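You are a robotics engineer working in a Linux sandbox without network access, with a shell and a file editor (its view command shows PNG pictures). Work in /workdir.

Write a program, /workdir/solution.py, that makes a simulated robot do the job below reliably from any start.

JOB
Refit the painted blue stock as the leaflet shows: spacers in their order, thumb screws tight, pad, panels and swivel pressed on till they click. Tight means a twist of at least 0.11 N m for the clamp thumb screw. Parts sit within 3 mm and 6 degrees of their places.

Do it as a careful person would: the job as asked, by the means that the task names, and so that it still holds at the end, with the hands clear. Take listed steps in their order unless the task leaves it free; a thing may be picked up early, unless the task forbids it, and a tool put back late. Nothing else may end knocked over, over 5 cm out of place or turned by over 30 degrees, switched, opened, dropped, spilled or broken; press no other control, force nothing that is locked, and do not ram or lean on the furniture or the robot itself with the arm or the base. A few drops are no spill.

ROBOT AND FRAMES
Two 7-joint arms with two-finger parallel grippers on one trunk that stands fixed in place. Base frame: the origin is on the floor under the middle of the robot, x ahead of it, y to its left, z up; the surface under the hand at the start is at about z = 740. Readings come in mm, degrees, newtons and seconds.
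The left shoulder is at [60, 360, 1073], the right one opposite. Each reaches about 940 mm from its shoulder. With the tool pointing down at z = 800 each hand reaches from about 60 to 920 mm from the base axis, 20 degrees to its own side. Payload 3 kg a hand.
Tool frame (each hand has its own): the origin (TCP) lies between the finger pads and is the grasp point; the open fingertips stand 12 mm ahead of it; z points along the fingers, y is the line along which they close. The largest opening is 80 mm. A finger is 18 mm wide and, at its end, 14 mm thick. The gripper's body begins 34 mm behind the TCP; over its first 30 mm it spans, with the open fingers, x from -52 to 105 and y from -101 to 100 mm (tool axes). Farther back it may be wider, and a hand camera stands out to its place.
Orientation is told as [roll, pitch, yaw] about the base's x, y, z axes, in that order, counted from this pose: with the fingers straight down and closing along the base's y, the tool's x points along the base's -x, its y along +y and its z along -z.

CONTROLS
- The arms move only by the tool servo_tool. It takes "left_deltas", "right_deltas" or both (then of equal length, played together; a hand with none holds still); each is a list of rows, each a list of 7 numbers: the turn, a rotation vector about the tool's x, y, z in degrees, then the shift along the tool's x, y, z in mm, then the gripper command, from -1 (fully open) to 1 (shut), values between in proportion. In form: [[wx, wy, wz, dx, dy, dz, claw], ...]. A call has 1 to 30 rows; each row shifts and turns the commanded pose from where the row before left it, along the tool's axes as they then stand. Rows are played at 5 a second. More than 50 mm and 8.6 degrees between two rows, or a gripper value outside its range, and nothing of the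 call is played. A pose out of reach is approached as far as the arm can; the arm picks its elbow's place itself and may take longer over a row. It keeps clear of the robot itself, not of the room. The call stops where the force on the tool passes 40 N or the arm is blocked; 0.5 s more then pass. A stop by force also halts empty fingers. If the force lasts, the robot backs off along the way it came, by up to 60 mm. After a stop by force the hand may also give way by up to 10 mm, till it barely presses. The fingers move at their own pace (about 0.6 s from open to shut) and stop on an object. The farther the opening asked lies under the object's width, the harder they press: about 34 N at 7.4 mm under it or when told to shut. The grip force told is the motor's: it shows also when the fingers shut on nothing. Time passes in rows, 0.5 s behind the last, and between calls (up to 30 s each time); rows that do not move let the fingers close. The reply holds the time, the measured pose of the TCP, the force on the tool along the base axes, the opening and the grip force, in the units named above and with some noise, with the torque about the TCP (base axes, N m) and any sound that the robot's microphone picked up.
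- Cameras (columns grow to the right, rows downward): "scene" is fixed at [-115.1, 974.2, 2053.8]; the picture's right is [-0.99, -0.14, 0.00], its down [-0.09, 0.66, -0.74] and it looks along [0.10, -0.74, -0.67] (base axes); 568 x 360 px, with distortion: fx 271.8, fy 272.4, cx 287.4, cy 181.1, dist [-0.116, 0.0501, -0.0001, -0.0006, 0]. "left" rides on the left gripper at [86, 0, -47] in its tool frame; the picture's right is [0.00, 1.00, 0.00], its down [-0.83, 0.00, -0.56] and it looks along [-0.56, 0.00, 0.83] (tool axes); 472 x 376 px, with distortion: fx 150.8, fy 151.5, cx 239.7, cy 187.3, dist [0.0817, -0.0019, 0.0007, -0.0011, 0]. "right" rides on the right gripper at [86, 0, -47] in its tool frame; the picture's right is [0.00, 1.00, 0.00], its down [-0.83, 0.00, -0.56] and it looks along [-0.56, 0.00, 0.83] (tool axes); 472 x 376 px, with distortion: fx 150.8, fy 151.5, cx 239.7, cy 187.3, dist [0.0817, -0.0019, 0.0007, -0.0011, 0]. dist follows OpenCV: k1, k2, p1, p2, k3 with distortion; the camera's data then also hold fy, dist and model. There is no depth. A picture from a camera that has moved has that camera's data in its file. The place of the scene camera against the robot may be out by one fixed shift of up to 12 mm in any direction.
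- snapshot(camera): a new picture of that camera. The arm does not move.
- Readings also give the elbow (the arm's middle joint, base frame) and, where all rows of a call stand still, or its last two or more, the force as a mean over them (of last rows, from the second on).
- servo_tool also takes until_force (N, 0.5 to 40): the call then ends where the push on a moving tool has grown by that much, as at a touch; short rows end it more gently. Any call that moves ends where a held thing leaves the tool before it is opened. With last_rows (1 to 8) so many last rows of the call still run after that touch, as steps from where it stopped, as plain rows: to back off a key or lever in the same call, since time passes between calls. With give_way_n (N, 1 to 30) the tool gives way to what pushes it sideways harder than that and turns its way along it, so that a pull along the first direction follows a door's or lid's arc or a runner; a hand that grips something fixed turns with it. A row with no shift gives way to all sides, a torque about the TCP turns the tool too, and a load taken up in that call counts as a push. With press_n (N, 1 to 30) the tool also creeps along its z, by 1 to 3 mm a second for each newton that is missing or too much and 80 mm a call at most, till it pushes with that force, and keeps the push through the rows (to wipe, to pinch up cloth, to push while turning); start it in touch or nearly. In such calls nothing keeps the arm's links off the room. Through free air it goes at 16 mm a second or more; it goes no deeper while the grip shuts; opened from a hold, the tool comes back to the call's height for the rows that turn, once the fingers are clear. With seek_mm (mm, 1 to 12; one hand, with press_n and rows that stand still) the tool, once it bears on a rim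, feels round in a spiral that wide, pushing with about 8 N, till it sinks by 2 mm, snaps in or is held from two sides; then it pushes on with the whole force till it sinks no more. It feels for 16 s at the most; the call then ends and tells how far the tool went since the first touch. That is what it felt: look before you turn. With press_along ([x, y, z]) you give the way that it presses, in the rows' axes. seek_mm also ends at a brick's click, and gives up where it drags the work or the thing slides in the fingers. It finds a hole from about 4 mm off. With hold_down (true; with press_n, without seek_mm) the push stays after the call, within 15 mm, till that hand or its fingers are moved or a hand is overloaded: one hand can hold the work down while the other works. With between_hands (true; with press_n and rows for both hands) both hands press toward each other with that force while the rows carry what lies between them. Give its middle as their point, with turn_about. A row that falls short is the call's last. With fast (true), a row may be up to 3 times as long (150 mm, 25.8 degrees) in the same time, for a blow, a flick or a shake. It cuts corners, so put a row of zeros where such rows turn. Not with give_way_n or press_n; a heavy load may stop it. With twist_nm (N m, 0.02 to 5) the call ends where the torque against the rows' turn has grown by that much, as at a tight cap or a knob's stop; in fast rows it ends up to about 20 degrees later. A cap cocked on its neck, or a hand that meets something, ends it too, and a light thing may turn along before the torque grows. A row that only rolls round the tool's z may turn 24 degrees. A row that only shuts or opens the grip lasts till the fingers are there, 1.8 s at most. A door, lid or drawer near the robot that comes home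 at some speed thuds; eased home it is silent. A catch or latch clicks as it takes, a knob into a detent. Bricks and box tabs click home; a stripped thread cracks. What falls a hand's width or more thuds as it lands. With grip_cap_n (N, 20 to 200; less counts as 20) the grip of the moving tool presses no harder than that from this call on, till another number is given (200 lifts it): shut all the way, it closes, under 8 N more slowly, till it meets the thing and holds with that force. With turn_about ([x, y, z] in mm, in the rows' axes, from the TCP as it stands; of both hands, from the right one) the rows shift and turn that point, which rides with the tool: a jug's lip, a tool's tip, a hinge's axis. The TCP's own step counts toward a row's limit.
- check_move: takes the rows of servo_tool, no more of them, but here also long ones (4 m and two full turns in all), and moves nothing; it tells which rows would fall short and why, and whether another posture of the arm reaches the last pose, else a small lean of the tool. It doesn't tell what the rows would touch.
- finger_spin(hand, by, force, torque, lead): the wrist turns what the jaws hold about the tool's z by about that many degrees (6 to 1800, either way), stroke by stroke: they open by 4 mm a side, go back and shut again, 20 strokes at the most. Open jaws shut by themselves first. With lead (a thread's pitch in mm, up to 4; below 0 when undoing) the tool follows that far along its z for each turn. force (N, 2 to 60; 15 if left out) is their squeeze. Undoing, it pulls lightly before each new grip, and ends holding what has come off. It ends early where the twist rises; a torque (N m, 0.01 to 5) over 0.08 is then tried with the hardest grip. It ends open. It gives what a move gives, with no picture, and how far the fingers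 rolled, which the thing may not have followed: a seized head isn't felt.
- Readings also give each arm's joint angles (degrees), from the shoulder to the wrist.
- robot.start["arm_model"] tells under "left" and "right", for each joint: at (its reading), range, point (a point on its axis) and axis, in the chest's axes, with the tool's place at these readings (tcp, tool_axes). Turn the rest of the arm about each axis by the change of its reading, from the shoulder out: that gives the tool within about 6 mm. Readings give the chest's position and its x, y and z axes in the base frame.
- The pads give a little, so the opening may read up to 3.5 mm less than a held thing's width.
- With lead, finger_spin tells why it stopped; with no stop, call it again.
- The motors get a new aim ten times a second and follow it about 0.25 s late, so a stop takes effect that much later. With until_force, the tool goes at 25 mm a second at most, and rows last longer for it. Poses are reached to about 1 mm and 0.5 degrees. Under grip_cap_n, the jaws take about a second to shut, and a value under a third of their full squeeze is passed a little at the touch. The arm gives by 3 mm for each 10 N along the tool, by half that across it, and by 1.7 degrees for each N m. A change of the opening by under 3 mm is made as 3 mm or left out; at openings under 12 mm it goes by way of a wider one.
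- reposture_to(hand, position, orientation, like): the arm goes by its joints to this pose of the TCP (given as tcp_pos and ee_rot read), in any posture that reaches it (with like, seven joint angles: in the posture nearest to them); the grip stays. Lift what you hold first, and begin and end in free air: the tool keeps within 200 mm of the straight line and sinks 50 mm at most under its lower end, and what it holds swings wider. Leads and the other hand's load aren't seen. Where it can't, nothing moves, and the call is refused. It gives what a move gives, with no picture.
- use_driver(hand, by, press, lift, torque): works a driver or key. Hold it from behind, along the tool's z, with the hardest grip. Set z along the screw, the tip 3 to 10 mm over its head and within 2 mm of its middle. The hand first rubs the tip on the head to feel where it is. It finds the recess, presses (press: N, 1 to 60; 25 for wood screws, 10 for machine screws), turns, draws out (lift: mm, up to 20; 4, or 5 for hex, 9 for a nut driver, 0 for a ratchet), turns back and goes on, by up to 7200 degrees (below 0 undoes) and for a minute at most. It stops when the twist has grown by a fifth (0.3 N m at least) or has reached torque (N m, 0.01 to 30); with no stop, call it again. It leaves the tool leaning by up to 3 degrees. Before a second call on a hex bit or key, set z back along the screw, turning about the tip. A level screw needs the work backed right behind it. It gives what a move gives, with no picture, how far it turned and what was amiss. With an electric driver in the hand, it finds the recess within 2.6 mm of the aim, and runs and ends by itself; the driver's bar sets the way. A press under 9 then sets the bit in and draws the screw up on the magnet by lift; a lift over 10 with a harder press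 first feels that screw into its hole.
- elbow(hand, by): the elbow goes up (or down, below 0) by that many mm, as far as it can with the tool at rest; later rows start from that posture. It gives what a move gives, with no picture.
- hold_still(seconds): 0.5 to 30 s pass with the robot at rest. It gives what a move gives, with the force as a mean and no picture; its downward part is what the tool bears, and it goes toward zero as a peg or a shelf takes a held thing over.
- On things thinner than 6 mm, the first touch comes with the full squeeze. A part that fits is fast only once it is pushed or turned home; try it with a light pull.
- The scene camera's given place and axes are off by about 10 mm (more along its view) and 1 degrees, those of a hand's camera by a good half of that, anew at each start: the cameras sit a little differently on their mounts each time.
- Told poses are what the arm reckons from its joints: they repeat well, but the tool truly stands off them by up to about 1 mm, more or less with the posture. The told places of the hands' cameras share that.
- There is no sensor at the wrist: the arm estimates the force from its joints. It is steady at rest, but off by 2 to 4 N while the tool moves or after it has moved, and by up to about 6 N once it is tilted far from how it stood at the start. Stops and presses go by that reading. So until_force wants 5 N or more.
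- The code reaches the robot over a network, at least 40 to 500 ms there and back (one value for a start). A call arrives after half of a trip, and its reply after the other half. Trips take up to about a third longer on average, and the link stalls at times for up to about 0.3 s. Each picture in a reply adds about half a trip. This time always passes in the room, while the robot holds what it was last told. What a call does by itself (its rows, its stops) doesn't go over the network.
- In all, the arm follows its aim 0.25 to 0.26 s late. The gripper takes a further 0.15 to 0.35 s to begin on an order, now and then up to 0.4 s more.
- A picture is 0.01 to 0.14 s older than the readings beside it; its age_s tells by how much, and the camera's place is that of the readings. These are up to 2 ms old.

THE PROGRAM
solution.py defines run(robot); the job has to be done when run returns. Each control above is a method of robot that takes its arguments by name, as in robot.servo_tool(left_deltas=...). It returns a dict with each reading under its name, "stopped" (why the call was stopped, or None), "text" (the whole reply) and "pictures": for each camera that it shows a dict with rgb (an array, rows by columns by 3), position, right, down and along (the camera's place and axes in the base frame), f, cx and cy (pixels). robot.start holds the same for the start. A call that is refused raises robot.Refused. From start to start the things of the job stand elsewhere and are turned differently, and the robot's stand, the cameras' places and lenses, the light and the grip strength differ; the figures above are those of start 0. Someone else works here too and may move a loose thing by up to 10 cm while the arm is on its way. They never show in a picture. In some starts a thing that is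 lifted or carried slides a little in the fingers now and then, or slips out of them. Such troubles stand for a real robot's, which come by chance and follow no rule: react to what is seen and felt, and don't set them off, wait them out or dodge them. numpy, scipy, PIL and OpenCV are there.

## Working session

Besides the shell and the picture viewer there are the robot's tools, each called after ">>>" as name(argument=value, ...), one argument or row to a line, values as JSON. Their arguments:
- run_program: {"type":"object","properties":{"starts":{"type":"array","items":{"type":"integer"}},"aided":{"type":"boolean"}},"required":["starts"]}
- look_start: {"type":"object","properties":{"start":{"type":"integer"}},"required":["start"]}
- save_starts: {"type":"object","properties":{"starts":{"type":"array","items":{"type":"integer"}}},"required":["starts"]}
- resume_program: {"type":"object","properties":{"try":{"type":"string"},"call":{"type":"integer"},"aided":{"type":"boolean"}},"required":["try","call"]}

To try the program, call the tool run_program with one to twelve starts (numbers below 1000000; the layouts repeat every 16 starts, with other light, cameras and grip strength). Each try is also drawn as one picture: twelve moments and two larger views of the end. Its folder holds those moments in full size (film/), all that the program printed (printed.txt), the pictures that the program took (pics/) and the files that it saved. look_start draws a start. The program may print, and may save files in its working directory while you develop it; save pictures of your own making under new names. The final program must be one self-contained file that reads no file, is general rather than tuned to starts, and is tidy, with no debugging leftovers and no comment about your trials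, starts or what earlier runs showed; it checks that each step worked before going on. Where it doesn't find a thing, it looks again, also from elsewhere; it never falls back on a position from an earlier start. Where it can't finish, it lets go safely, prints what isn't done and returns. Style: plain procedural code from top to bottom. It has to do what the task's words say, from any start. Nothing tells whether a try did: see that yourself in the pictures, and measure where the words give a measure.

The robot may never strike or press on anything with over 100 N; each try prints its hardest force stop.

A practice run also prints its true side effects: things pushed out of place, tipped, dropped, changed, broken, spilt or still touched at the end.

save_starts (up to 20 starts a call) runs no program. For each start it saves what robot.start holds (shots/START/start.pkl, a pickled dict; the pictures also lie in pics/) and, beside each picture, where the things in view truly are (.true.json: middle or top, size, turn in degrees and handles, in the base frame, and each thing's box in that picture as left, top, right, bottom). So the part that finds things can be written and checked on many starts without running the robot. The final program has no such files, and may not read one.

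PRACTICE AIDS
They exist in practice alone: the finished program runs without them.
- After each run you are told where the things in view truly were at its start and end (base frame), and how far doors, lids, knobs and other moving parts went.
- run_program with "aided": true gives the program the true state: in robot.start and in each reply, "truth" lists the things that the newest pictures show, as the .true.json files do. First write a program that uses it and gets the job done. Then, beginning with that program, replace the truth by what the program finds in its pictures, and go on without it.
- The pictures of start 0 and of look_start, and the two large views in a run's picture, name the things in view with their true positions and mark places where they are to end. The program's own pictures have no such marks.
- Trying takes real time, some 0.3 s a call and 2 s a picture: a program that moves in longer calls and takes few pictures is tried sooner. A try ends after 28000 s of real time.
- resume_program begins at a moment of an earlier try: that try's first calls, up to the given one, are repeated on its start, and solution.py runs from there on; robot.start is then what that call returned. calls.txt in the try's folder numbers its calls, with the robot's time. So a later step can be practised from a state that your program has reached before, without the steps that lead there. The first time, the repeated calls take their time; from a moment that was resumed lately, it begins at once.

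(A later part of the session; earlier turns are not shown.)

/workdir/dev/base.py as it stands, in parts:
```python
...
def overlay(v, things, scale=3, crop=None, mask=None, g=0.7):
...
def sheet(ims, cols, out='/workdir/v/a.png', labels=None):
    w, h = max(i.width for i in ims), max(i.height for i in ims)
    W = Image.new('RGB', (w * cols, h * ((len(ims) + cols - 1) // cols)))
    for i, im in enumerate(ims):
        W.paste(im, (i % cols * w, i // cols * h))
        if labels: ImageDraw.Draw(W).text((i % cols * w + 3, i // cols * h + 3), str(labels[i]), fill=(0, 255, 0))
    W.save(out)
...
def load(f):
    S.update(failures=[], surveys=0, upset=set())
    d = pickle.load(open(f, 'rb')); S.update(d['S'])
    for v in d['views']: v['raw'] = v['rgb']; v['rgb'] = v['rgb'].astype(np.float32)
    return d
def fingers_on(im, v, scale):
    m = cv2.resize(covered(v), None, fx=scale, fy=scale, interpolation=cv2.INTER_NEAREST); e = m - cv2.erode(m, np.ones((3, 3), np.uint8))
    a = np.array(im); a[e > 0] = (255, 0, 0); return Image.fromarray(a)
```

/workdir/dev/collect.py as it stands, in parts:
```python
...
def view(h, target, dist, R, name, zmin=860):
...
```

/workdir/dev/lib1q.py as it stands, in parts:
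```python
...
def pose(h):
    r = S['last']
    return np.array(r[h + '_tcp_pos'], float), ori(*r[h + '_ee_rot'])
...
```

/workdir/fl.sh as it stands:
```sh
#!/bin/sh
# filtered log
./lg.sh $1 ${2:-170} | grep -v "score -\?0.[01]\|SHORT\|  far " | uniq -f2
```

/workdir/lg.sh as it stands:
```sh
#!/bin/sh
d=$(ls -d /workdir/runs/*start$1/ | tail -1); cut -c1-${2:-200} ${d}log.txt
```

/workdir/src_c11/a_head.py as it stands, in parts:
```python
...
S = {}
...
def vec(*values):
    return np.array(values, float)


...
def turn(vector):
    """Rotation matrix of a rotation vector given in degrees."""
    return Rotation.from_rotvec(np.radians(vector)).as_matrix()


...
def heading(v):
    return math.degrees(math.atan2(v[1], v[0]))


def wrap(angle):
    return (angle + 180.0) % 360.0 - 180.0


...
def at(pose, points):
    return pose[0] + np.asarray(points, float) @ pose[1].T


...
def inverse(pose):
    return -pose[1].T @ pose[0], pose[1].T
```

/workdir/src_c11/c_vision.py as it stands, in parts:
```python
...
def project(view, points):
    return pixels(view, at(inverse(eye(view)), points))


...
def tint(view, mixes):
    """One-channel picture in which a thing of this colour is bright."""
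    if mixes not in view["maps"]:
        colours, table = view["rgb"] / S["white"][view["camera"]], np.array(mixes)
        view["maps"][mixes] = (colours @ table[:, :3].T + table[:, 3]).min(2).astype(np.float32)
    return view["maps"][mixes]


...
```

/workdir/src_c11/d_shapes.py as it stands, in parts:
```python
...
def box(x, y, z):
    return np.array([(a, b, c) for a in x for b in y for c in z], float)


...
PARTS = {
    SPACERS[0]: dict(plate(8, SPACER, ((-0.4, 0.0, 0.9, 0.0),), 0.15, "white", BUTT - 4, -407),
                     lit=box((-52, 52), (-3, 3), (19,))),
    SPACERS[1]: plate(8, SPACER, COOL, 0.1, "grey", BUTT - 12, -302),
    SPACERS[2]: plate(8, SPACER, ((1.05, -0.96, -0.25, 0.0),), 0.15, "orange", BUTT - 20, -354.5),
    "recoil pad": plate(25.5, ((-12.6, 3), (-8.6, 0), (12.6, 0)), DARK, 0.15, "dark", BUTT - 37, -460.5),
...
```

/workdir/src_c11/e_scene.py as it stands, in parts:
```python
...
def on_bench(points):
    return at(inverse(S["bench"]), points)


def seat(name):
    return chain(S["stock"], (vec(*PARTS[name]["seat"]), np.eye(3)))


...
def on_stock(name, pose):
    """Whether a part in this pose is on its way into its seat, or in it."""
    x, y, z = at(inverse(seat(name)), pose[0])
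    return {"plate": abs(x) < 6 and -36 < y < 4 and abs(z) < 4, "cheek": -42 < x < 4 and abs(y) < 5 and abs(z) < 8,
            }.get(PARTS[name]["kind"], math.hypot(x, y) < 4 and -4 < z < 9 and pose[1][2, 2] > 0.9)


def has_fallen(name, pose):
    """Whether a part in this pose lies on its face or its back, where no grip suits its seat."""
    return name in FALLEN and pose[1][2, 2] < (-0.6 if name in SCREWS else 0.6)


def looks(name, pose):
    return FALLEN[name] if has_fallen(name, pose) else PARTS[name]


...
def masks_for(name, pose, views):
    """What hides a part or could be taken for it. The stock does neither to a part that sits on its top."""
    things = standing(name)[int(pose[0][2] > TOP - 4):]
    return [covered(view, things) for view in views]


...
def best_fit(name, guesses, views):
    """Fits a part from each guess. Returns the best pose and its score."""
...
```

>>> run_program(
  starts=[100,101,102,103],
)

```text
start 100: the program ran to its end; ended at 1547 s after 946 calls; force stops 0; side effects: none; picture: runs/070_start100/film.png
truly, at the start (base frame, mm): white butt spacer middle [585.0, -214.0, 771.0], turned 0.0 degrees; grey butt spacer middle [585.0, -109.0, 771.0], turned 0.0 degrees; orange butt spacer middle [585.0, -162.0, 771.0], turned 0.0 degrees; blue cheek rest middle [413.0, 1.0, 771.0], turned 151.0 degrees; black recoil pad middle [585.0, -268.0, 771.0], turned 0.0 degrees; clamp thumb screw middle [513.0, 422.0, 766.0], turned -32.0 degrees; clamp thumb screw middle [501.0, 502.0, 766.0], turned -54.0 degrees; carbon side panel middle [698.0, 448.0, 755.0], turned 47.0 degrees; rubber grip panel middle [369.0, 286.0, 756.0], turned 52.0 degrees; push button swivel middle [419.0, 395.0, 784.0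], turned 0.0 degrees; blue butt stock middle [576.0, 193.0, 785.0], turned -90.0 degrees; beige work board middle [530.0, 120.0, 764.0], turned -90.0 degrees
truly, at the end (base frame, mm): white butt spacer middle [572.0, 22.0, 784.0], turned -2.0 degrees; grey butt spacer middle [571.0, 14.0, 784.0], turned -2.0 degrees; orange butt spacer middle [571.0, 6.0, 784.0], turned -2.0 degrees; blue cheek rest middle [535.0, 121.0, 785.0], turned -92.0 degrees; black recoil pad middle [571.0, -11.0, 785.0], turned -2.0 degrees; clamp thumb screw middle [548.0, 159.0, 808.0], turned -44.0 degrees; clamp thumb screw middle [546.0, 81.0, 808.0], turned -103.0 degrees; carbon side panel middle [598.0, 146.0, 805.0], turned 88.0 degrees; rubber grip panel middle [602.0, 292.0, 806.0], turned 89.0 degrees; push button swivel middle [603.0, 49.0, 815.0], turned -92.0 degrees; blue butt stock middle [575.0, 194.0, 785.0], turned -92.0 degrees; beige work board middle [530.0, 122.0, 764.0], turned -90.0 degrees; stock leaflet middle [844.0, 108.0, 873.0], turned -87.0 degrees
done

start 101: the program ran to its end; ended at 1775 s after 1064 calls; force stops 1, the hardest at 40 N; side effects: none; picture: runs/070_start101/film.png
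truly, at the start (base frame, mm): white butt spacer middle [685.0, -264.0, 771.0], turned 0.0 degrees; grey butt spacer middle [685.0, -159.0, 771.0], turned 0.0 degrees; orange butt spacer middle [685.0, -212.0, 771.0], turned 0.0 degrees; blue cheek rest middle [523.0, -3.0, 771.0], turned 88.0 degrees; black recoil pad middle [685.0, -318.0, 771.0], turned 0.0 degrees; clamp thumb screw middle [492.0, 499.0, 766.0], turned -131.0 degrees; clamp thumb screw middle [573.0, 384.0, 762.0], turned -104.0 degrees; carbon side panel middle [697.0, 355.0, 760.0], turned 167.0 degrees; rubber grip panel middle [795.0, 322.0, 750.0], turned -1.0 degrees; push button swivel middle [519.0, 345.0, 784.0], turned 0.0 degrees; blue butt stock middle [676.0, 143.0, 785.0], turned -90.0 degrees; beige work board middle [630.0, 70.0, 764.0], turned -90.0 degrees
truly, at the end (base frame, mm): white butt spacer middle [677.0, -28.0, 784.0], turned -1.0 degrees; grey butt spacer middle [676.0, -36.0, 784.0], turned -1.0 degrees; orange butt spacer middle [676.0, -44.0, 784.0], turned -1.0 degrees; blue cheek rest middle [637.0, 70.0, 785.0], turned -91.0 degrees; black recoil pad middle [676.0, -61.0, 785.0], turned -1.0 degrees; clamp thumb screw middle [651.0, 109.0, 808.0], turned 44.0 degrees; clamp thumb screw middle [650.0, 31.0, 808.0], turned 11.0 degrees; carbon side panel middle [701.0, 96.0, 805.0], turned 89.0 degrees; rubber grip panel middle [704.0, 242.0, 806.0], turned -91.0 degrees; push button swivel middle [707.0, -1.0, 815.0], turned -91.0 degrees; blue butt stock middle [678.0, 144.0, 785.0], turned -91.0 degrees; beige work board middle [630.0, 71.0, 764.0], turned -90.0 degrees; stock leaflet middle [926.0, 48.0, 873.0], turned -97.0 degrees
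done

start 102: the program ran to its end; ended at 1459 s after 969 calls; force stops 0; side effects: none; picture: runs/070_start102/film.png
truly, at the start (base frame, mm): white butt spacer middle [635.0, -214.0, 771.0], turned 0.0 degrees; grey butt spacer middle [635.0, -109.0, 771.0], turned 0.0 degrees; orange butt spacer middle [635.0, -162.0, 771.0], turned 0.0 degrees; blue cheek rest middle [465.0, 4.0, 771.0], turned -140.0 degrees; black recoil pad middle [635.0, -268.0, 771.0], turned 0.0 degrees; clamp thumb screw middle [613.0, 410.0, 765.0], turned 114.0 degrees; clamp thumb screw middle [459.0, 283.0, 765.0], turned -36.0 degrees; carbon side panel middle [740.0, 430.0, 755.0], turned -118.0 degrees; rubber grip panel middle [412.0, 458.0, 750.0], turned 168.0 degrees; push button swivel middle [469.0, 395.0, 784.0], turned 0.0 degrees; blue butt stock middle [626.0, 193.0, 785.0], turned -90.0 degrees; beige work board middle [580.0, 120.0, 764.0], turned -90.0 degrees
truly, at the end (base frame, mm): white butt spacer middle [627.0, 22.0, 784.0], turned -1.0 degrees; grey butt spacer middle [628.0, 14.0, 784.0], turned -1.0 degrees; orange butt spacer middle [627.0, 6.0, 784.0], turned -1.0 degrees; blue cheek rest middle [588.0, 120.0, 785.0], turned -91.0 degrees; black recoil pad middle [627.0, -11.0, 785.0], turned -1.0 degrees; clamp thumb screw middle [601.0, 81.0, 808.0], turned -140.0 degrees; clamp thumb screw middle [602.0, 159.0, 808.0], turned 92.0 degrees; carbon side panel middle [652.0, 146.0, 805.0], turned -91.0 degrees; rubber grip panel middle [654.0, 292.0, 806.0], turned 89.0 degrees; push button swivel middle [658.0, 49.0, 815.0], turned -91.0 degrees; blue butt stock middle [628.0, 194.0, 785.0], turned -91.0 degrees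; beige work board middle [581.0, 121.0, 764.0], turned -90.0 degrees; stock leaflet middle [938.0, 144.0, 873.0], turned -104.0 degrees
done

start 103: the program ran to its end; ended at 1712 s after 955 calls; force stops 1, the hardest at 40 N; side effects: none; picture: runs/070_start103/film.png
truly, at the start (base frame, mm): white butt spacer middle [685.0, -314.0, 771.0], turned 0.0 degrees; grey butt spacer middle [685.0, -209.0, 771.0], turned 0.0 degrees; orange butt spacer middle [685.0, -262.0, 771.0], turned 0.0 degrees; blue cheek rest middle [539.0, 49.0, 771.0], turned 92.0 degrees; black recoil pad middle [685.0, -368.0, 771.0], turned 0.0 degrees; clamp thumb screw middle [767.0, 289.0, 765.0], turned -115.0 degrees; clamp thumb screw middle [503.0, 224.0, 765.0], turned 75.0 degrees; carbon side panel middle [769.0, 380.0, 757.0], turned -49.0 degrees; rubber grip panel middle [559.0, 407.0, 762.0], turned -12.0 degrees; push button swivel middle [519.0, 295.0, 784.0], turned 0.0 degrees; blue butt stock middle [676.0, 93.0, 785.0], turned -90.0 degrees; beige work board middle [630.0, 20.0, 764.0], turned -90.0 degrees
truly, at the end (base frame, mm): white butt spacer middle [677.0, -77.0, 784.0], turned -1.0 degrees; grey butt spacer middle [677.0, -85.0, 784.0], turned -1.0 degrees; orange butt spacer middle [676.0, -93.0, 784.0], turned -1.0 degrees; blue cheek rest middle [638.0, 21.0, 785.0], turned -91.0 degrees; black recoil pad middle [676.0, -111.0, 785.0], turned -1.0 degrees; clamp thumb screw middle [650.0, -19.0, 808.0], turned 165.0 degrees; clamp thumb screw middle [651.0, 59.0, 808.0], turned -138.0 degrees; carbon side panel middle [701.0, 47.0, 805.0], turned -91.0 degrees; rubber grip panel middle [703.0, 193.0, 806.0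], turned -91.0 degrees; push button swivel middle [708.0, -50.0, 815.0], turned -92.0 degrees; blue butt stock middle [678.0, 94.0, 785.0], turned -91.0 degrees; beige work board middle [630.0, 21.0, 764.0], turned -90.0 degrees; stock leaflet middle [926.0, 100.0, 873.0], turned -87.0 degrees
done
```

View /workdir/runs/070_start101/film.png

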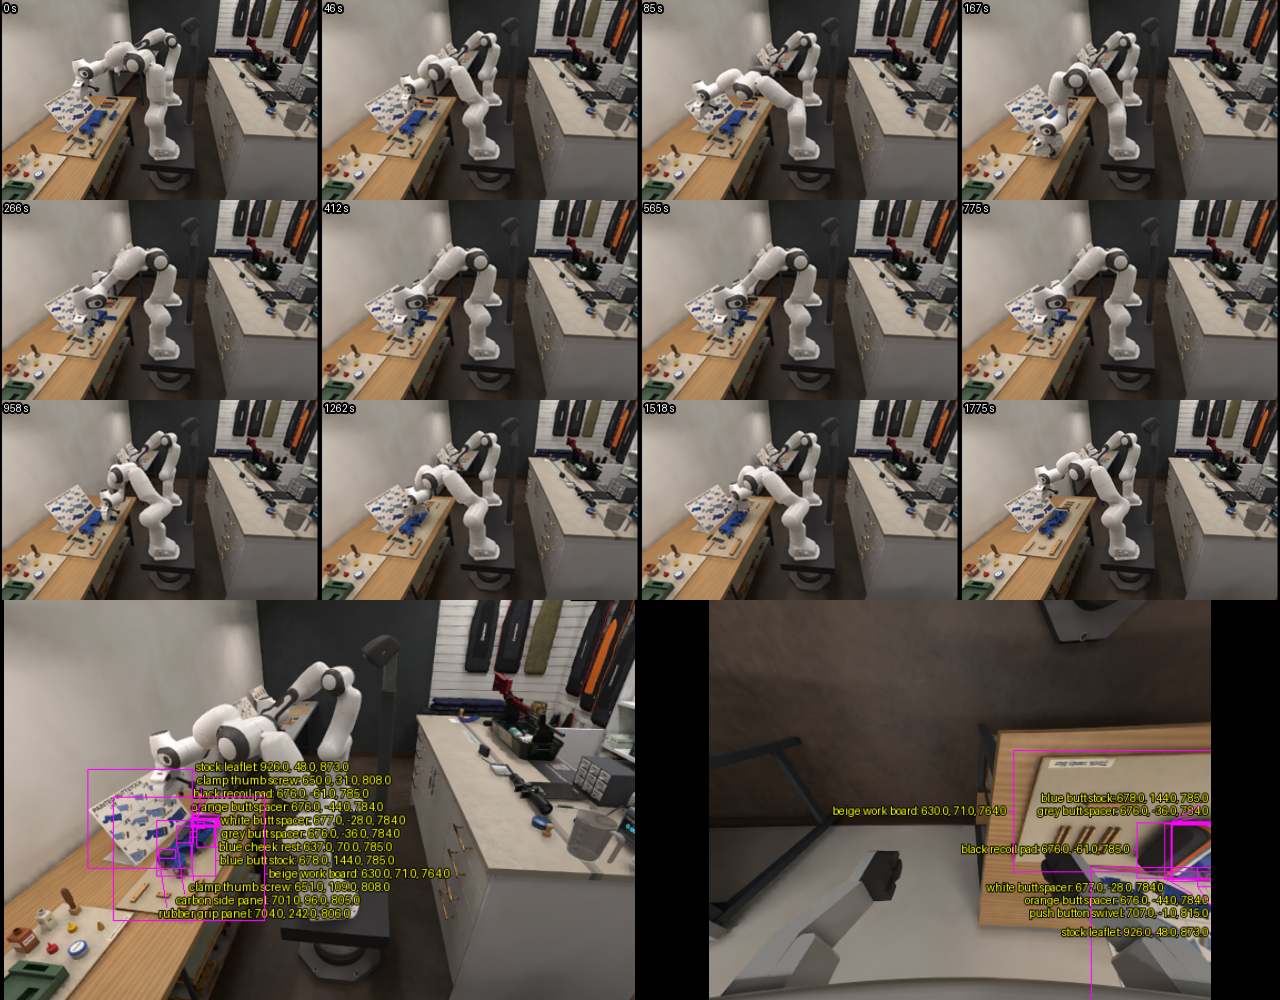

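```bash
cd /workdir && cp solution.py solution_fallback1.py; for s in 100 101 102 103; do echo == $s; cat runs/070_start$s/printed.txt; done; ls runs/069_start38 | tr '\n' ' '; ./fl.sh 38 200 | head -90
```

```text
== 100
done
== 101
done
== 102
done
== 103
done
calls.txt film film.png fit021.pkl fit025.pkl fit028.pkl fit031.pkl fit039.pkl fit043.pkl fit046.pkl fit052.pkl fit063.pkl fit069.pkl fit080.pkl fit086.pkl fit097.pkl fit103.pkl hand035.pkl log.txt pics printed.txt solution.py state0085.pkl state0111.pkl state0211.pkl state0462.pkl state0731.pkl state0989.pkl survey020.pkl survey062.pkl survey079.pkl survey096.pkl   25    24 calibrated right [ 1.7 -0.3  8.1 -0.2 -0.4  0.7] [141.6 130.  115.9]
  25    24    stock [  0.    0.  785.8] yaw -0.4 err [0.4 0.7 0.8] yaw 0.0
  55    60 calibrated left [ 1.1 -1.4 -0.7 -0.2  0.2  0.3] [135.6 119.  100.4]
  55    60    stock [  0.    0.  785.3] yaw 0.1 err [-1.1  0.   0.3] yaw 0.0
  55    60   survey
  85    92    leaflet [218. -28.   0.] -13.4 score 0.62
  85    92 PART white spacer real 74
  99   118    fit cheek rest score 0.64 at [-176.2 -170.3  771.4] yaw -50.2 tilt 1.0 | err [-0.5 -0.1  0.8] true yaw -140.0 tilt 0 pics [21]
 100   118   carry cheek rest to [-120. -105.  771.] yaw -180
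 100   118   pick left cheek rest cost 0.1 lean [-0.8 -0.6] yaw -140 at [0.8 0.  4. ] cant 0
 105   129     shut on 30.7 miss [ 0.   0.3 -0.3] F [-1.   0.5  0.8] J [4.4, 33.2, 31.5, 130.7, -41.1, 24.8, -70.5]
 106   131    picked w 30.7
 109   132   INJECTED SLIP cheek rest near [-162.4 -154.2  839.6]
 109   136 TROUBLE <run_path>.Trouble: the cheek rest has slipped ['f', 'refit', 'clear_zones', 'set_aside', 'rearrange', 'f', 'carry', 'touch_down', 'travel', 'check_grip']
 111   138 PART white spacer real 96
 111   138   recover cheek rest
 123   149    fit cheek rest score 0.45 at [-170.  -164.6  770.5] yaw -37.1 tilt 7.6 | err [ 0.4 -1.3  2.7] true yaw -127.0 tilt 0 pics [25]
 123   149    fit cheek rest score 0.21 at [-167.1 -168.2  765.4] yaw 105.3 tilt 89.9 | err [-16.1   9.7  18.8] true yaw -127.0 tilt 0 pics [25]
 123   149    fit cheek rest score 0.23 at [-168.  -165.6  774. ] yaw 141.2 tilt 121.7 | err [-27.   20.3  23.8] true yaw -127.0 tilt 0 pics [25]
 123   149   recover white spacer
 136   165    fit white spacer score 0.60 at [   9.5 -405.3  772. ] yaw -0.2 tilt 0.1 | err [-0.3  1.8  1. ] true yaw 0.0 tilt 90 pics [28]
 149   180    fit cheek rest score 0.48 at [-170.1 -164.8  770.6] yaw -37.1 tilt 8.8 | err [ 0.2 -1.5  3.3] true yaw -127.0 tilt 0 pics [31]
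 150   180   carry cheek rest to [-120. -105.  771.] yaw -180
 150   180   pick left cheek rest cost 0.7 lean [-4.8 -7.4] yaw -127 at [0.8 0.  4. ] cant 0
 158   194     shut on 32.5 miss [-0.4 -0.2 -0.1] F [0.5 1.2 0.7] J [8.2, 31.7, 24.7, 133.0, -55.1, 14.8, -45.1]
 159   195    picked w 32.5
 162   200    inhand cheek rest shift [0. 0. 0.] turn [0. 0. 0.] w 32.2 at [-120.1 -105.3  835.2] yaw 89.9 tilt 0.0 | err [1.9 0.  3.2] true yaw 0.0 tilt 7 pic 35
 167   209      feel left [ -0.  -0. -21.] went 15.4 at [-120.1 -104.8  774.6] F [-1.9 -0.6  0.2] stop
 184   228    stock [  1.6   0.9 785.8] yaw -0.4 err [0.4 1.  0.8] yaw 0.0
 196   241    fit white spacer score 0.60 at [   9.7 -405.   772.2] yaw -0.2 tilt 0.3 | err [-0.   2.   1.2] true yaw 0.0 tilt 90 pics [39]
 197   241   pick right white spacer cost 13.5 lean [0.2 0.2] yaw -0 at [ 0.  0. 20.] cant 0
 205   250     shut on 7.3 miss [ 0.4 -0.2  0.1] F [ 0.9 -3.   0.8] J [6.0, 33.9, 8.1, 116.2, -9.2, 30.7, 20.8]
 206   251    picked w 7.0
 209   252   INJECTED SLIP white spacer near [   1.4 -214.9  842.8]
 209   256 TROUBLE <run_path>.Trouble: the white spacer has slipped ['f', 'refit', 'bring', 'slide_in', 'level', 'touch_down', 'travel', 'check_grip']
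 211   259 PART white spacer real 171
 211   259   recover white spacer
 223   267    fit white spacer score 0.46 at [  15.5 -255.5  774.2] yaw -0.0 tilt 2.2 | err [12.6  2.5  3.2] true yaw 0.0 tilt 90 pics [43]
 235   276    fit white spacer score 0.56 at [  20.3 -256.4  772.3] yaw -0.2 tilt 0.5 | err [17.4  1.7  1.3] true yaw 0.0 tilt 90 pics [46]
 235   276    fit white spacer score 0.57 at [  20.1 -256.6  772. ] yaw -0.3 tilt 0.2 | err [17.2  1.5  1. ] true yaw 0.0 tilt 90 pics [46]
 247   288    stock [  1.5   1.  785.7] yaw -0.4 err [0.4 1.1 0.7] yaw 0.0
 259   298    fit white spacer score 0.53 at [  21.2 -256.4  772.3] yaw -0.1 tilt 0.1 | err [18.3  1.7  1.3] true yaw 0.0 tilt 90 pics [52]
 260   298   pick right white spacer cost 13.5 lean [0.1 0. ] yaw -0 at [ 0.  0. 20.] cant 0
 268   307     shut on 7.0 miss [0.5 0.5 0.2] F [ 0.8 -0.7  1.6] J [17.5, 42.1, 10.0, 101.0, -10.9, 37.7, 33.4]
 269   308    picked w 7.0
 273   316      feel right [ -0.  -0. -21.] went 13.6 at [   2.  -214.3  792.3] F [1.4 0.2 2.4] stop
 274   317      press right 12 at [   2.4 -214.1  792.1] F [ 0.  -1.3 11.4]
 281   325      feel right [ 0.1 11.5  0.1] went 3.6 at [   1.3 -208.1  805.4] F [ 1.6 -2.3  1.7] stop
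 288   332      feel right [ 0.1 11.5  0.1] went 3.8 at [   3.  -207.9  806.3] F [ 0.9 -1.7  1. ] stop
 295   340      feel right [ 0.1 11.5  0.1] went 3.6 at [   2.  -208.1  807.4] F [ 0.9 -1.9  0.9] stop
 298   343      feel right [ 0.1 11.5  0.1] went 3.8 at [   3.4 -207.9  805.2] F [ 0.6 -2.2  0.4] stop
 301   347      feel right [ 0.1 11.5  0.1] went 3.8 at [   2.8 -207.9  804.5] F [-0.3 -1.7  1.2] stop
 306   353      feel right [ 0.1 11.5  0.1] went 3.8 at [   0.7 -207.9  806. ] F [ 1.4 -1.7  1.1] stop
 309   357      feel right [ 0.1 11.5  0.1] went 3.6 at [   1.6 -208.   803.5] F [ 0.5 -2.4  1.9] stop
 312   360      feel right [ 0.1 11.5  0.1] went 3.7 at [   0.3 -207.9  804.5] F [ 0.6 -0.9  1.4] stop
 315   364      feel right [ 0.1 11.5  0.1] went 3.9 at [   0.6 -207.8  806.7] F [ 1.  -0.6  1.3] stop
 318   368      feel right [ 0.1 11.5  0.1] went 3.9 at [  -0.7 -207.6  805.6] F [ 1.5 -1.   1. ] stop
 325   376      feel right [ 0.1 11.5  0.1] went 3.9 at [  -0.4 -207.7  807.2] F [ 0.6 -2.1  0.9] stop
 328   380      feel right [ 0.1 11.5  0.1] went 3.6 at [   0.8 -208.1  807.8] F [-0.5 -1.6  1.8] stop
 331   383      feel right [ 0.1 11.5  0.1] went 3.8 at [   3.8 -207.9  806.8] F [ 0.4 -2.1  0.8] stop
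 334   387      feel right [ 0.1 11.5  0.1] went 3.6 at [   3.9 -208.1  807.4] F [-0.4 -2.4  0.8] stop
 339   393      feel right [ 0.1 11.5  0.1] went 3.5 at [  -1.3 -208.   803.4] F [ 1.2 -1.7  0.6] stop
 342   397      feel right [ 0.1 11.5  0.1] went 3.6 at [  -1.4 -207.9  805.2] F [ 1.5 -1.2 -0.3] stop
 347   403      feel right [ 0.1 11.5  0.1] went 3.6 at [   4.5 -208.1  803.4] F [ 1.4 -0.5  0.7] stop
 350   407      feel right [ 0.1 11.5  0.1] went 3.5 at [  -1.4 -208.   806.3] F [ 1.6 -1.6  0.6] stop
 353   411      feel right [ 0.1 11.5  0.1] went 3.7 at [   4.6 -208.   805.2] F [ 2.  -2.3  1.1] stop
 356   415      feel right [ 0.1 11.5  0.1] went 3.8 at [   2.7 -207.9  803.1] F [ 2.3 -1.1  0.8] stop
 359   419      feel right [ 0.1 11.5  0.1] went 4.0 at [   0.5 -207.6  802.7] F [ 1.2 -2.2  0.3] stop
 362   422      feel right [ 0.1 11.5  0.1] went 3.4 at [   1.4 -208.2  802. ] F [ 1.1 -1.1  0.9] stop
 369   430      feel right [ 0.1 11.5  0.1] went 3.9 at [   2.2 -207.8  805.3] F [1.4 0.1 0.4] stop
 372   434      feel right [ 0.1 11.5  0.1] went 3.7 at [   1.9 -208.   806.1] F [ 1.9 -0.6 -0.3] stop
 375   438      feel right [ 0.1 11.5  0.1] went 3.9 at [   3.  -207.8  808.5] F [ 2.1 -0.9  0.1] stop
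 378   442      feel right [ 0.1 11.5  0.1] went 3.6 at [   2.1 -208.1  808.3] F [ 2.4 -0.6  0.5] stop
 384   448      feel right [ 0.1 11.5  0.1] went 3.8 at [   0.3 -207.8  802.8] F [1.3 0.1 1.7] stop
 391   456      feel right [ 0.1 11.5  0.1] went 4.0 at [  -0.5 -207.6  807.7] F [2.  0.6 1.7] stop
 395   461      feel right [ 0.1 11.5  0.1] went 3.4 at [  -0.3 -208.2  808.1] F [ 2.  -1.3  1.2] stop
 402   468      feel right [ 0.1 11.5  0.1] went 3.8 at [   5.  -207.9  806.3] F [ 2.  -0.9  1.5] stop
 406   473      feel right [ 0.1 11.5  0.1] went 3.8 at [  -2.1 -207.7  807.6] F [ 1.3 -1.2  0.6] stop
 413   481      feel right [ 0.1 11.5  0.1] went 3.7 at [   1.5 -208.   808.4] F [ 0.1 -1.3  1.4] stop
 417   485      feel right [ 0.1 11.5  0.1] went 3.7 at [  -0.1 -208.   809. ] F [ 1.3 -1.3  0.1] stop
 421   490      feel right [ 0.1 11.5  0.1] went 3.9 at [   2.8 -207.8  808.9] F [ 0.7 -1.5  1. ] stop
 428   497      feel right [ 0.1 11.5  0.1] went 3.8 at [   4.3 -207.9  808.8] F [ 0.7 -2.2  1.1] stop
 432   502      feel right [ 0.1 11.5  0.1] went 3.6 at [   2.2 -208.1  809.6] F [ 0.3 -0.6  0.2] stop
 435   506      feel right [ 0.1 11.5  0.1] went 3.8 at [  -0.3 -207.7  801.8] F [ 0.7 -0.5  1.4] stop
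 438   510      feel right [ 0.1 11.5  0.1] went 4.0 at [   5.6 -207.7  807.8] F [ 0.2 -1.9  0.4] stop
 443   516      feel right [ 0.1 11.5  0.1] went 4.0 at [   4.2 -207.7  801.8] F [ 0.6 -1.5  1.1] stop
 449   523      feel right [ 0.1 11.5  0.1] went 3.9 at [   3.3 -207.7  801.4] F [ 1.  -1.7  1. ] stop
 450   524 TROUBLE <run_path>.Trouble: the white spacer did not find its holes ['f', 'refit', 'bring', 'slide_in', 'hop']
 459   536      feel right [ -0.  -0. -21.] went 14.8 at [   2.3 -213.8  792.3] F [ 1.2 -0.7  1.3] stop
 462   541 PART white spacer real 326
```

```bash
cd /workdir && cat > dev/w1.py <<'E'
exec(open('dev/base.py').read())
ims=[]
for f in sys.argv[1:]:
    d = load('runs/'+f+'.pkl'); name=d['name']; pose=d['result'][0]
    print(name, on_bench(pose[0]), d['result'][1], S['white'])
    for v in d['views']:
        m = masks_for(name, pose, [v])[0]
        im = overlay(v, [(looks(name,pose), pose)], scale=2, mask=m)
        uv = project(v,[pose[0]])[0]*2
        box_=(int(uv[0]-210),int(uv[1]-210),int(uv[0]+210),int(uv[1]+210))
        ims.append(fingers_on(im,v,2).crop(box_))
    for v in d['views']:
        t = tint(v, PARTS[name]['tint']); im=Image.fromarray((np.clip(t,0,1)*255).astype(np.uint8)).convert('RGB'); im=im.resize((im.width*2,im.height*2))
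        uv = project(v,[pose[0]])[0]*2
        ims.append(im.crop((int(uv[0]-210),int(uv[1]-210),int(uv[0]+210),int(uv[1]+210))))
sheet(ims,3)
E
python3 dev/w1.py 069_start38/fit052
```

```text
white spacer [  21.15 -256.35  772.29] 0.5308652751959597 {'left': array([135.58, 119.04, 100.37], dtype=float32), 'right': array([141.62, 130.01, 115.87], dtype=float32)}
```

View /workdir/v/a.png

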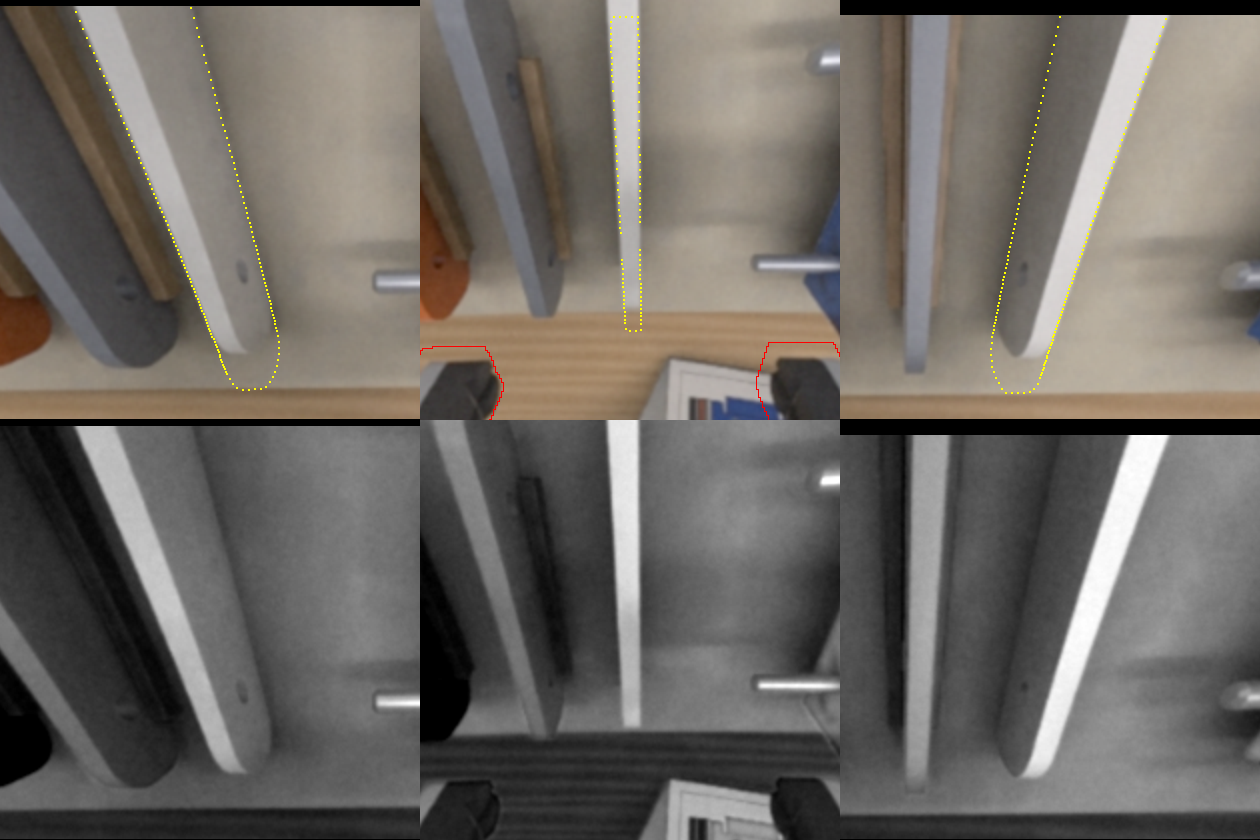

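```bash
cd /workdir && cat > dev/idx.py <<'E'
import pickle,glob,numpy as np
idx={}
try: idx=pickle.load(open('dev/idx.pkl','rb'))
except Exception: pass
for f in sorted(glob.glob('runs/0[5-9]*_start*/fit*.pkl')):
    if f in idx: continue
    d=pickle.load(open(f,'rb')); idx[f]=(d['name'], bool(d['truth']))
pickle.dump(idx,open('dev/idx.pkl','wb'))
import collections; print(collections.Counter(idx.values()))
E
python3 dev/idx.py; cat > dev/w2.py <<'E'
exec(open('dev/base.py').read())
idx=pickle.load(open('dev/idx.pkl','rb'))
name=sys.argv[1]; key={'white spacer':'white butt','grey spacer':'grey butt','orange spacer':'orange butt','recoil pad':'recoil'}[name]
files=[f for f,(n,t) in idx.items() if n==name and t]
TINTS=eval(sys.argv[2])
res={}
for f in files:
    d=load(f); S.setdefault('upset',set())
    t=[x for x in d['truth'] if key in x['name']]
    if not t or abs(t[0]['tilt']-90)>5: continue
    t=t[0]; c=np.array(t['centre'],float); g=d['guesses'][0]
    if has_fallen(name,g): continue
    kind='rods' if on_stock(name,(c,g[1])) else 'home' if np.linalg.norm(on_bench(c)-PARTS[name]['home'])<6 else 'loose'
    tp=(c+0.4*Z, turn(t['yaw']*Z))
    if kind=='rods': tp=(at(seat(name),vec(0,at(inverse(seat(name)),c)[1],0)), S['stock'][1])
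    rng=np.random.default_rng(1)
    for k,tn in enumerate(TINTS):
        PARTS[name]['tint'],PARTS[name]['contrast']=tn
        for sl in ((0,) if kind=='rods' else (-5,5)):
            pose,score=best_fit(name,[(at(tp,vec(sl,1.5,0)),tp[1])],d['views'])
            e=at(inverse(tp),pose[0]); res.setdefault((kind,k),[]).append([*e,wrap(heading(pose[1][:,0])-heading(tp[1][:,0])),score])
for (kind,k),r in sorted(res.items()):
    r=np.array(r); print(kind,k,len(r),'mean',r.mean(0),'sd',r.std(0),'max',np.abs(r[:,:4]).max(0),'minscore %.2f'%r[:,4].min())
E
python3 dev/w2.py "white spacer" "[(((-0.4,0,0.9,0),),0.15),(((-0.7,0,0.9,0),),0.12),(((-0.9,0,0.9,0),),0.1),(COOL,0.1)]"
```

```text
Counter({('recoil pad', True): 157, ('carbon panel', True): 126, ('white spacer', True): 117, ('cheek rest', True): 111, ('second thumb screw', True): 106, ('first thumb screw', True): 105, ('orange spacer', True): 95, ('rubber panel', True): 90, ('swivel', True): 87, ('grey spacer', True): 78})
home 0 96 mean [3.66 0.34 0.16 0.07 0.58] sd [4.32 0.9  0.49 0.15 0.13] max [11.36  2.04  1.16  0.45] minscore 0.00
home 1 96 mean [3.77 0.32 0.15 0.06 0.58] sd [4.36 0.91 0.5  0.15 0.13] max [11.4   2.05  1.18  0.45] minscore 0.00
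home 2 96 mean [3.68 0.24 0.25 0.05 0.57] sd [4.3  0.93 0.53 0.16 0.13] max [11.26  2.1   1.26  0.46] minscore 0.00
home 3 96 mean [ 1.67 -0.1   3.83  0.02  0.28] sd [4.01 0.95 2.38 0.38 0.1 ] max [9.4  2.02 8.03 1.3 ] minscore 0.00
loose 0 42 mean [ 0.24  0.88  0.7  -0.11  0.73] sd [1.66 0.97 0.91 0.25 0.07] max [8.92 2.56 3.23 0.52] minscore 0.60
loose 1 42 mean [ 0.28  0.89  0.69 -0.11  0.71] sd [1.67 0.95 0.94 0.25 0.07] max [9.01 2.56 3.3  0.52] minscore 0.58
loose 2 42 mean [ 0.64  0.89  0.66 -0.12  0.67] sd [2.3  0.94 1.   0.25 0.07] max [10.92  2.55  3.39  0.52] minscore 0.55
loose 3 42 mean [ 0.83  0.8   0.6  -0.15  0.33] sd [2.38 0.93 0.91 0.31 0.1 ] max [11.18  1.99  1.84  0.65] minscore 0.22
rods 0 35 mean [-0.   -0.14 -0.04  0.14  0.82] sd [0.07 0.96 0.2  0.08 0.16] max [0.18 2.84 0.44 0.4 ] minscore 0.05
rods 1 35 mean [-0.   -0.27 -0.02  0.15  0.78] sd [0.07 0.85 0.18 0.07 0.08] max [0.2  1.71 0.38 0.38] minscore 0.51
rods 2 35 mean [ 0.   -0.11  0.03  0.15  0.66] sd [0.07 1.02 0.14 0.08 0.13] max [0.22 3.51 0.32 0.37] minscore 0.14
rods 3 35 mean [0.02 2.35 0.04 0.22 0.22] sd [0.03 3.42 0.08 0.16 0.17] max [0.1  8.07 0.23 0.56] minscore 0.00
```

```bash
cd /workdir && python3 dev/w1.py 069_start38/fit039
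```

```text
white spacer [   9.74 -405.04  772.22] 0.5967454159192667 {'left': array([135.58, 119.04, 100.37], dtype=float32), 'right': array([141.62, 130.01, 115.87], dtype=float32)}
```

View /workdir/v/a.png

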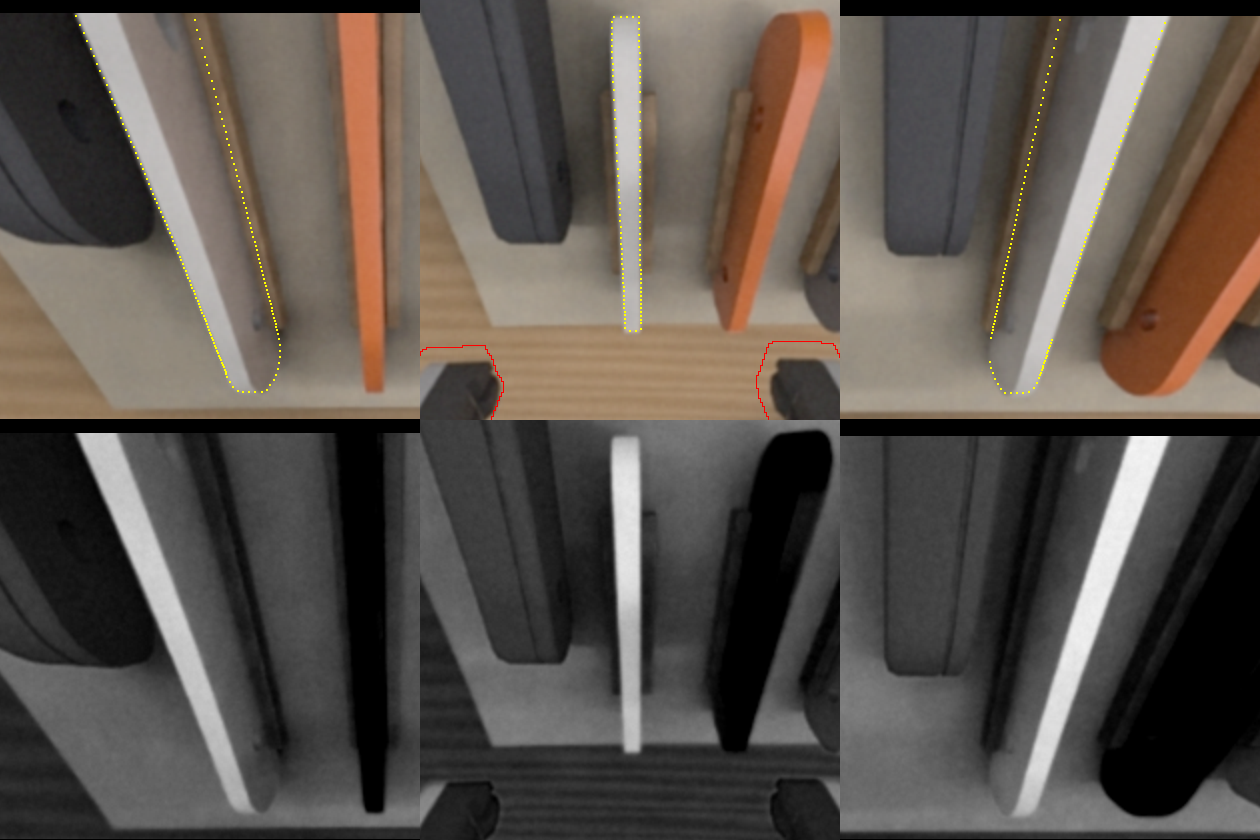

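```bash
cd /workdir && cat > dev/w3.py <<'E'
exec(open('dev/base.py').read())
idx=pickle.load(open('dev/idx.pkl','rb'))
name=sys.argv[1]; key={'white spacer':'white butt','grey spacer':'grey butt','orange spacer':'orange butt','recoil pad':'recoil'}[name]
files=[f for f,(n,t) in idx.items() if n==name and t]
TINTS=eval(sys.argv[2]); SL=eval(sys.argv[3]); MULTI=eval(sys.argv[4]) if len(sys.argv)>4 else (0,)
FLOOR=[None]
def tint(view, mixes):
    k=(mixes,FLOOR[0])
    if k not in view["maps"]:
        colours, table = view["rgb"] / S["white"][view["camera"]], np.array(mixes)
        t=(colours @ table[:, :3].T + table[:, 3]).min(2)
        if FLOOR[0] is not None: t=np.maximum(t, table.sum(1).min()+FLOOR[0])
        view["maps"][k] = t.astype(np.float32)
    return view["maps"][k]
if name=='white spacer': PARTS[name]['lit']=box((-60,60),(-3,3),(18,))
res={}
for f in files:
    d=load(f); S.setdefault('upset',set())
    t=[x for x in d['truth'] if key in x['name']]
    if not t or abs(t[0]['tilt']-90)>5: continue
    t=t[0]; c=np.array(t['centre'],float); g=d['guesses'][0]
    if has_fallen(name,g) or np.linalg.norm(g[0]-c)>30: continue
    kind='rods' if on_stock(name,(c,g[1])) else 'home' if np.linalg.norm(on_bench(c)-PARTS[name]['home'])<6 else 'loose'
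    tp=(c+0.4*Z, turn(t['yaw']*Z))
    if kind=='rods': tp=(at(seat(name),vec(0,at(inverse(seat(name)),c)[1],0)), S['stock'][1])
    for k,tn in enumerate(TINTS):
        PARTS[name]['tint'],PARTS[name]['contrast'],FLOOR[0]=tn
        for sl in ((0,) if kind=='rods' else SL):
            pose,score=best_fit(name,[(at(tp,vec(sl+m,1.5,0)),tp[1]) for m in (MULTI if kind!='rods' else (0,))],d['views'])
            e=at(inverse(tp),pose[0]); res.setdefault((kind,k),[]).append([*e,wrap(heading(pose[1][:,0])-heading(tp[1][:,0])),score])
for (kind,k),r in sorted(res.items()):
    r=np.array(r); print(kind,k,len(r),'mean',r.mean(0),'sd',r.std(0),'max',np.abs(r[:,:4]).max(0),'minscore %.2f'%r[:,4].min())
E
(python3 dev/w3.py "white spacer" "[(((-0.4,0,0.9,0),),0.15,0),(((-0.4,0,0.9,0),),0.15,-0.1),(((-0.7,0,0.9,0),),0.12,0),(((-0.7,0,0.9,0),),0.12,-0.05),(((-0.9,0,0.9,0),),0.1,0)]" "(-5,5)" > /tmp/a.txt &
python3 dev/w3.py "grey spacer" "[(COOL,0.1,None),(COOL,0.1,0)]" "(-5,5)" >/tmp/b.txt; python3 dev/w3.py "recoil pad" "[(DARK,0.15,None),(DARK,0.15,0)]" "(-5,5)" >>/tmp/b.txt; wait); cat /tmp/a.txt /tmp/b.txt
```

```text
home 0 84 mean [-0.07  0.34  0.12  0.12  0.61] sd [0.84 0.94 0.47 0.14 0.03] max [2.09 2.15 1.19 0.46] minscore 0.53
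home 1 84 mean [-0.13  0.32  0.18  0.1   0.61] sd [0.88 0.94 0.47 0.15 0.03] max [2.04 2.14 1.12 0.47] minscore 0.53
home 2 84 mean [-0.14  0.3   0.21  0.11  0.61] sd [0.87 0.94 0.47 0.14 0.03] max [2.1  2.12 1.15 0.46] minscore 0.53
home 3 84 mean [-0.18  0.29  0.26  0.09  0.62] sd [0.86 0.94 0.48 0.15 0.03] max [2.05 2.09 1.19 0.46] minscore 0.54
home 4 84 mean [-0.16  0.24  0.36  0.07  0.62] sd [0.85 0.94 0.49 0.14 0.03] max [2.03 2.04 1.35 0.44] minscore 0.53
loose 0 32 mean [ 0.3   0.85  0.22 -0.1   0.56] sd [0.99 0.95 0.91 0.31 0.09] max [2.   2.55 2.66 0.83] minscore 0.28
loose 1 32 mean [ 0.21  0.87  0.43 -0.08  0.6 ] sd [0.98 0.94 0.99 0.25 0.06] max [1.65 2.54 3.33 0.54] minscore 0.49
loose 2 32 mean [ 0.26  0.86  0.37 -0.09  0.59] sd [0.94 0.96 1.03 0.24 0.06] max [1.78 2.5  3.23 0.53] minscore 0.44
loose 3 32 mean [ 0.13  0.85  0.5  -0.09  0.61] sd [0.97 0.95 1.11 0.22 0.07] max [1.6  2.48 3.49 0.53] minscore 0.49
loose 4 32 mean [ 0.1   0.86  0.54 -0.09  0.63] sd [0.99 0.95 1.18 0.22 0.07] max [1.68 2.52 3.46 0.52] minscore 0.49
rods 0 35 mean [-0.01  0.15  0.08  0.18  0.54] sd [0.08 1.09 0.1  0.12 0.13] max [0.24 4.44 0.26 0.48] minscore 0.00
rods 1 35 mean [-0.02 -0.16  0.12  0.15  0.61] sd [0.08 0.86 0.11 0.11 0.1 ] max [0.18 1.75 0.29 0.53] minscore 0.37
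rods 2 35 mean [-0.03  0.    0.07  0.17  0.56] sd [0.09 1.03 0.11 0.11 0.13] max [0.28 3.65 0.23 0.51] minscore 0.01
rods 3 35 mean [-0.04 -0.07  0.09  0.15  0.65] sd [0.07 1.02 0.12 0.09 0.14] max [0.24 3.48 0.25 0.39] minscore 0.01
rods 4 35 mean [-0.05 -0.17  0.01  0.15  0.65] sd [0.09 0.94 0.13 0.08 0.13] max [0.32 2.57 0.24 0.37] minscore 0.04
home 0 68 mean [ 0.69 -0.04  0.44  0.08  0.43] sd [2.13 0.85 0.77 0.15 0.05] max [9.63 1.72 3.57 0.47] minscore 0.31
home 1 68 mean [0.09 0.01 0.37 0.07 0.42] sd [0.88 0.85 0.79 0.14 0.04] max [1.9  1.8  3.56 0.48] minscore 0.30
loose 0 8 mean [-0.03  0.07 -0.44  0.23  0.55] sd [0.6  1.25 0.47 0.25 0.08] max [0.77 2.01 1.1  0.67] minscore 0.45
loose 1 8 mean [-0.14  0.07 -0.43  0.24  0.54] sd [0.66 1.26 0.55 0.27 0.08] max [0.93 2.01 1.1  0.71] minscore 0.44
rods 0 34 mean [ 0.03 -0.02  0.07  0.24  0.51] sd [0.07 0.88 0.14 0.13 0.09] max [0.2  2.   0.31 0.73] minscore 0.31
rods 1 34 mean [-0.01 -0.05  0.03  0.24  0.51] sd [0.1  0.87 0.13 0.13 0.09] max [0.34 1.96 0.32 0.75] minscore 0.32
home 0 72 mean [ 0.25 -0.04 -0.1   0.06  0.71] sd [0.92 0.79 0.57 0.14 0.05] max [1.76 1.65 1.59 0.4 ] minscore 0.61
home 1 72 mean [ 0.22 -0.04 -0.11  0.06  0.71] sd [0.92 0.79 0.57 0.13 0.05] max [1.72 1.65 1.59 0.39] minscore 0.61
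loose 0 84 mean [-0.23 -0.    0.19  0.04  0.47] sd [0.95 0.76 0.62 0.3  0.08] max [2.01 1.82 2.1  0.69] minscore 0.37
loose 1 84 mean [-0.25 -0.01  0.17  0.04  0.47] sd [0.95 0.77 0.62 0.3  0.07] max [2.05 1.82 2.11 0.69] minscore 0.37
rods 0 64 mean [ 0.12 -0.03  0.4   0.36  0.76] sd [0.52 0.98 0.73 0.33 0.07] max [1.34 2.32 2.77 1.61] minscore 0.57
rods 1 64 mean [ 0.1  -0.06  0.38  0.35  0.75] sd [0.52 0.98 0.73 0.34 0.07] max [1.34 2.31 2.77 1.59] minscore 0.57
```

```bash
cd /workdir && (python3 dev/w3.py "white spacer" "[(((-0.4,0,0.9,0),),0.15,-0.1)]" "(-20,-10,10,20)" > /tmp/a.txt; python3 dev/w3.py "white spacer" "[(((-0.4,0,0.9,0),),0.15,-0.1)]" "(-20,-7,7,20)" "(0,-14,14,-28,28)" >> /tmp/a.txt ) &
(python3 dev/w3.py "grey spacer" "[(COOL,0.1,0)]" "(-20,-7,7,20)" "(0,-14,14,-28,28)" >/tmp/b.txt; python3 dev/w3.py "orange spacer" "[(PARTS[name]['tint'],0.15,None)]" "(-20,7)" "(0,-14,14,-28,28)" >>/tmp/b.txt;  python3 dev/w3.py "recoil pad" "[(DARK,0.15,None)]" "(-20,7)" "(0,-14,14,-28,28)" >>/tmp/b.txt); wait; cat /tmp/a.txt /tmp/b.txt
```

```text
home 0 168 mean [1.77 0.33 0.18 0.1  0.59] sd [3.78 0.94 0.47 0.15 0.04] max [12.4   2.16  1.12  0.49] minscore 0.47
loose 0 64 mean [ 0.28  0.77  0.29 -0.1   0.56] sd [6.11 1.1  1.04 0.25 0.08] max [20.55  2.84  3.38  0.72] minscore 0.33
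rods 0 35 mean [-0.02 -0.16  0.12  0.15  0.61] sd [0.08 0.86 0.11 0.11 0.1 ] max [0.18 1.75 0.29 0.53] minscore 0.37
home 0 168 mean [-0.14  0.32  0.18  0.1   0.61] sd [0.88 0.94 0.47 0.15 0.03] max [2.11 2.14 1.12 0.47] minscore 0.53
loose 0 64 mean [ 0.13  0.85  0.4  -0.09  0.6 ] sd [0.99 0.93 0.99 0.26 0.06] max [1.65 2.55 3.3  0.7 ] minscore 0.49
rods 0 35 mean [-0.02 -0.16  0.12  0.15  0.61] sd [0.08 0.86 0.11 0.11 0.1 ] max [0.18 1.75 0.29 0.53] minscore 0.37
home 0 136 mean [0.1  0.01 0.38 0.07 0.42] sd [0.88 0.85 0.79 0.14 0.04] max [1.89 1.8  3.56 0.47] minscore 0.30
loose 0 16 mean [-0.14  0.07 -0.43  0.24  0.54] sd [0.65 1.26 0.55 0.27 0.08] max [0.93 2.01 1.09 0.71] minscore 0.44
rods 0 34 mean [-0.01 -0.05  0.03  0.24  0.51] sd [0.1  0.87 0.13 0.13 0.09] max [0.34 1.96 0.32 0.75] minscore 0.32
home 0 70 mean [0.16 0.08 0.26 0.1  0.6 ] sd [0.89 0.93 0.5  0.13 0.03] max [1.71 2.08 1.35 0.45] minscore 0.51
loose 0 16 mean [ 0.08  0.02  0.61 -0.08  0.72] sd [0.36 0.65 0.57 0.23 0.1 ] max [0.63 1.24 1.27 0.6 ] minscore 0.57
rods 0 33 mean [-0.02  0.14  0.22  0.24  0.68] sd [0.13 0.9  0.21 0.15 0.08] max [0.47 1.86 0.63 0.63] minscore 0.56
home 0 72 mean [ 0.25 -0.04 -0.1   0.06  0.71] sd [0.92 0.79 0.57 0.14 0.05] max [1.76 1.65 1.59 0.4 ] minscore 0.61
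loose 0 84 mean [-0.23 -0.    0.19  0.05  0.47] sd [0.95 0.76 0.62 0.3  0.08] max [2.02 1.82 2.12 0.69] minscore 0.37
rods 0 64 mean [ 0.12 -0.03  0.4   0.36  0.76] sd [0.52 0.98 0.73 0.33 0.07] max [1.34 2.32 2.77 1.61] minscore 0.57
```

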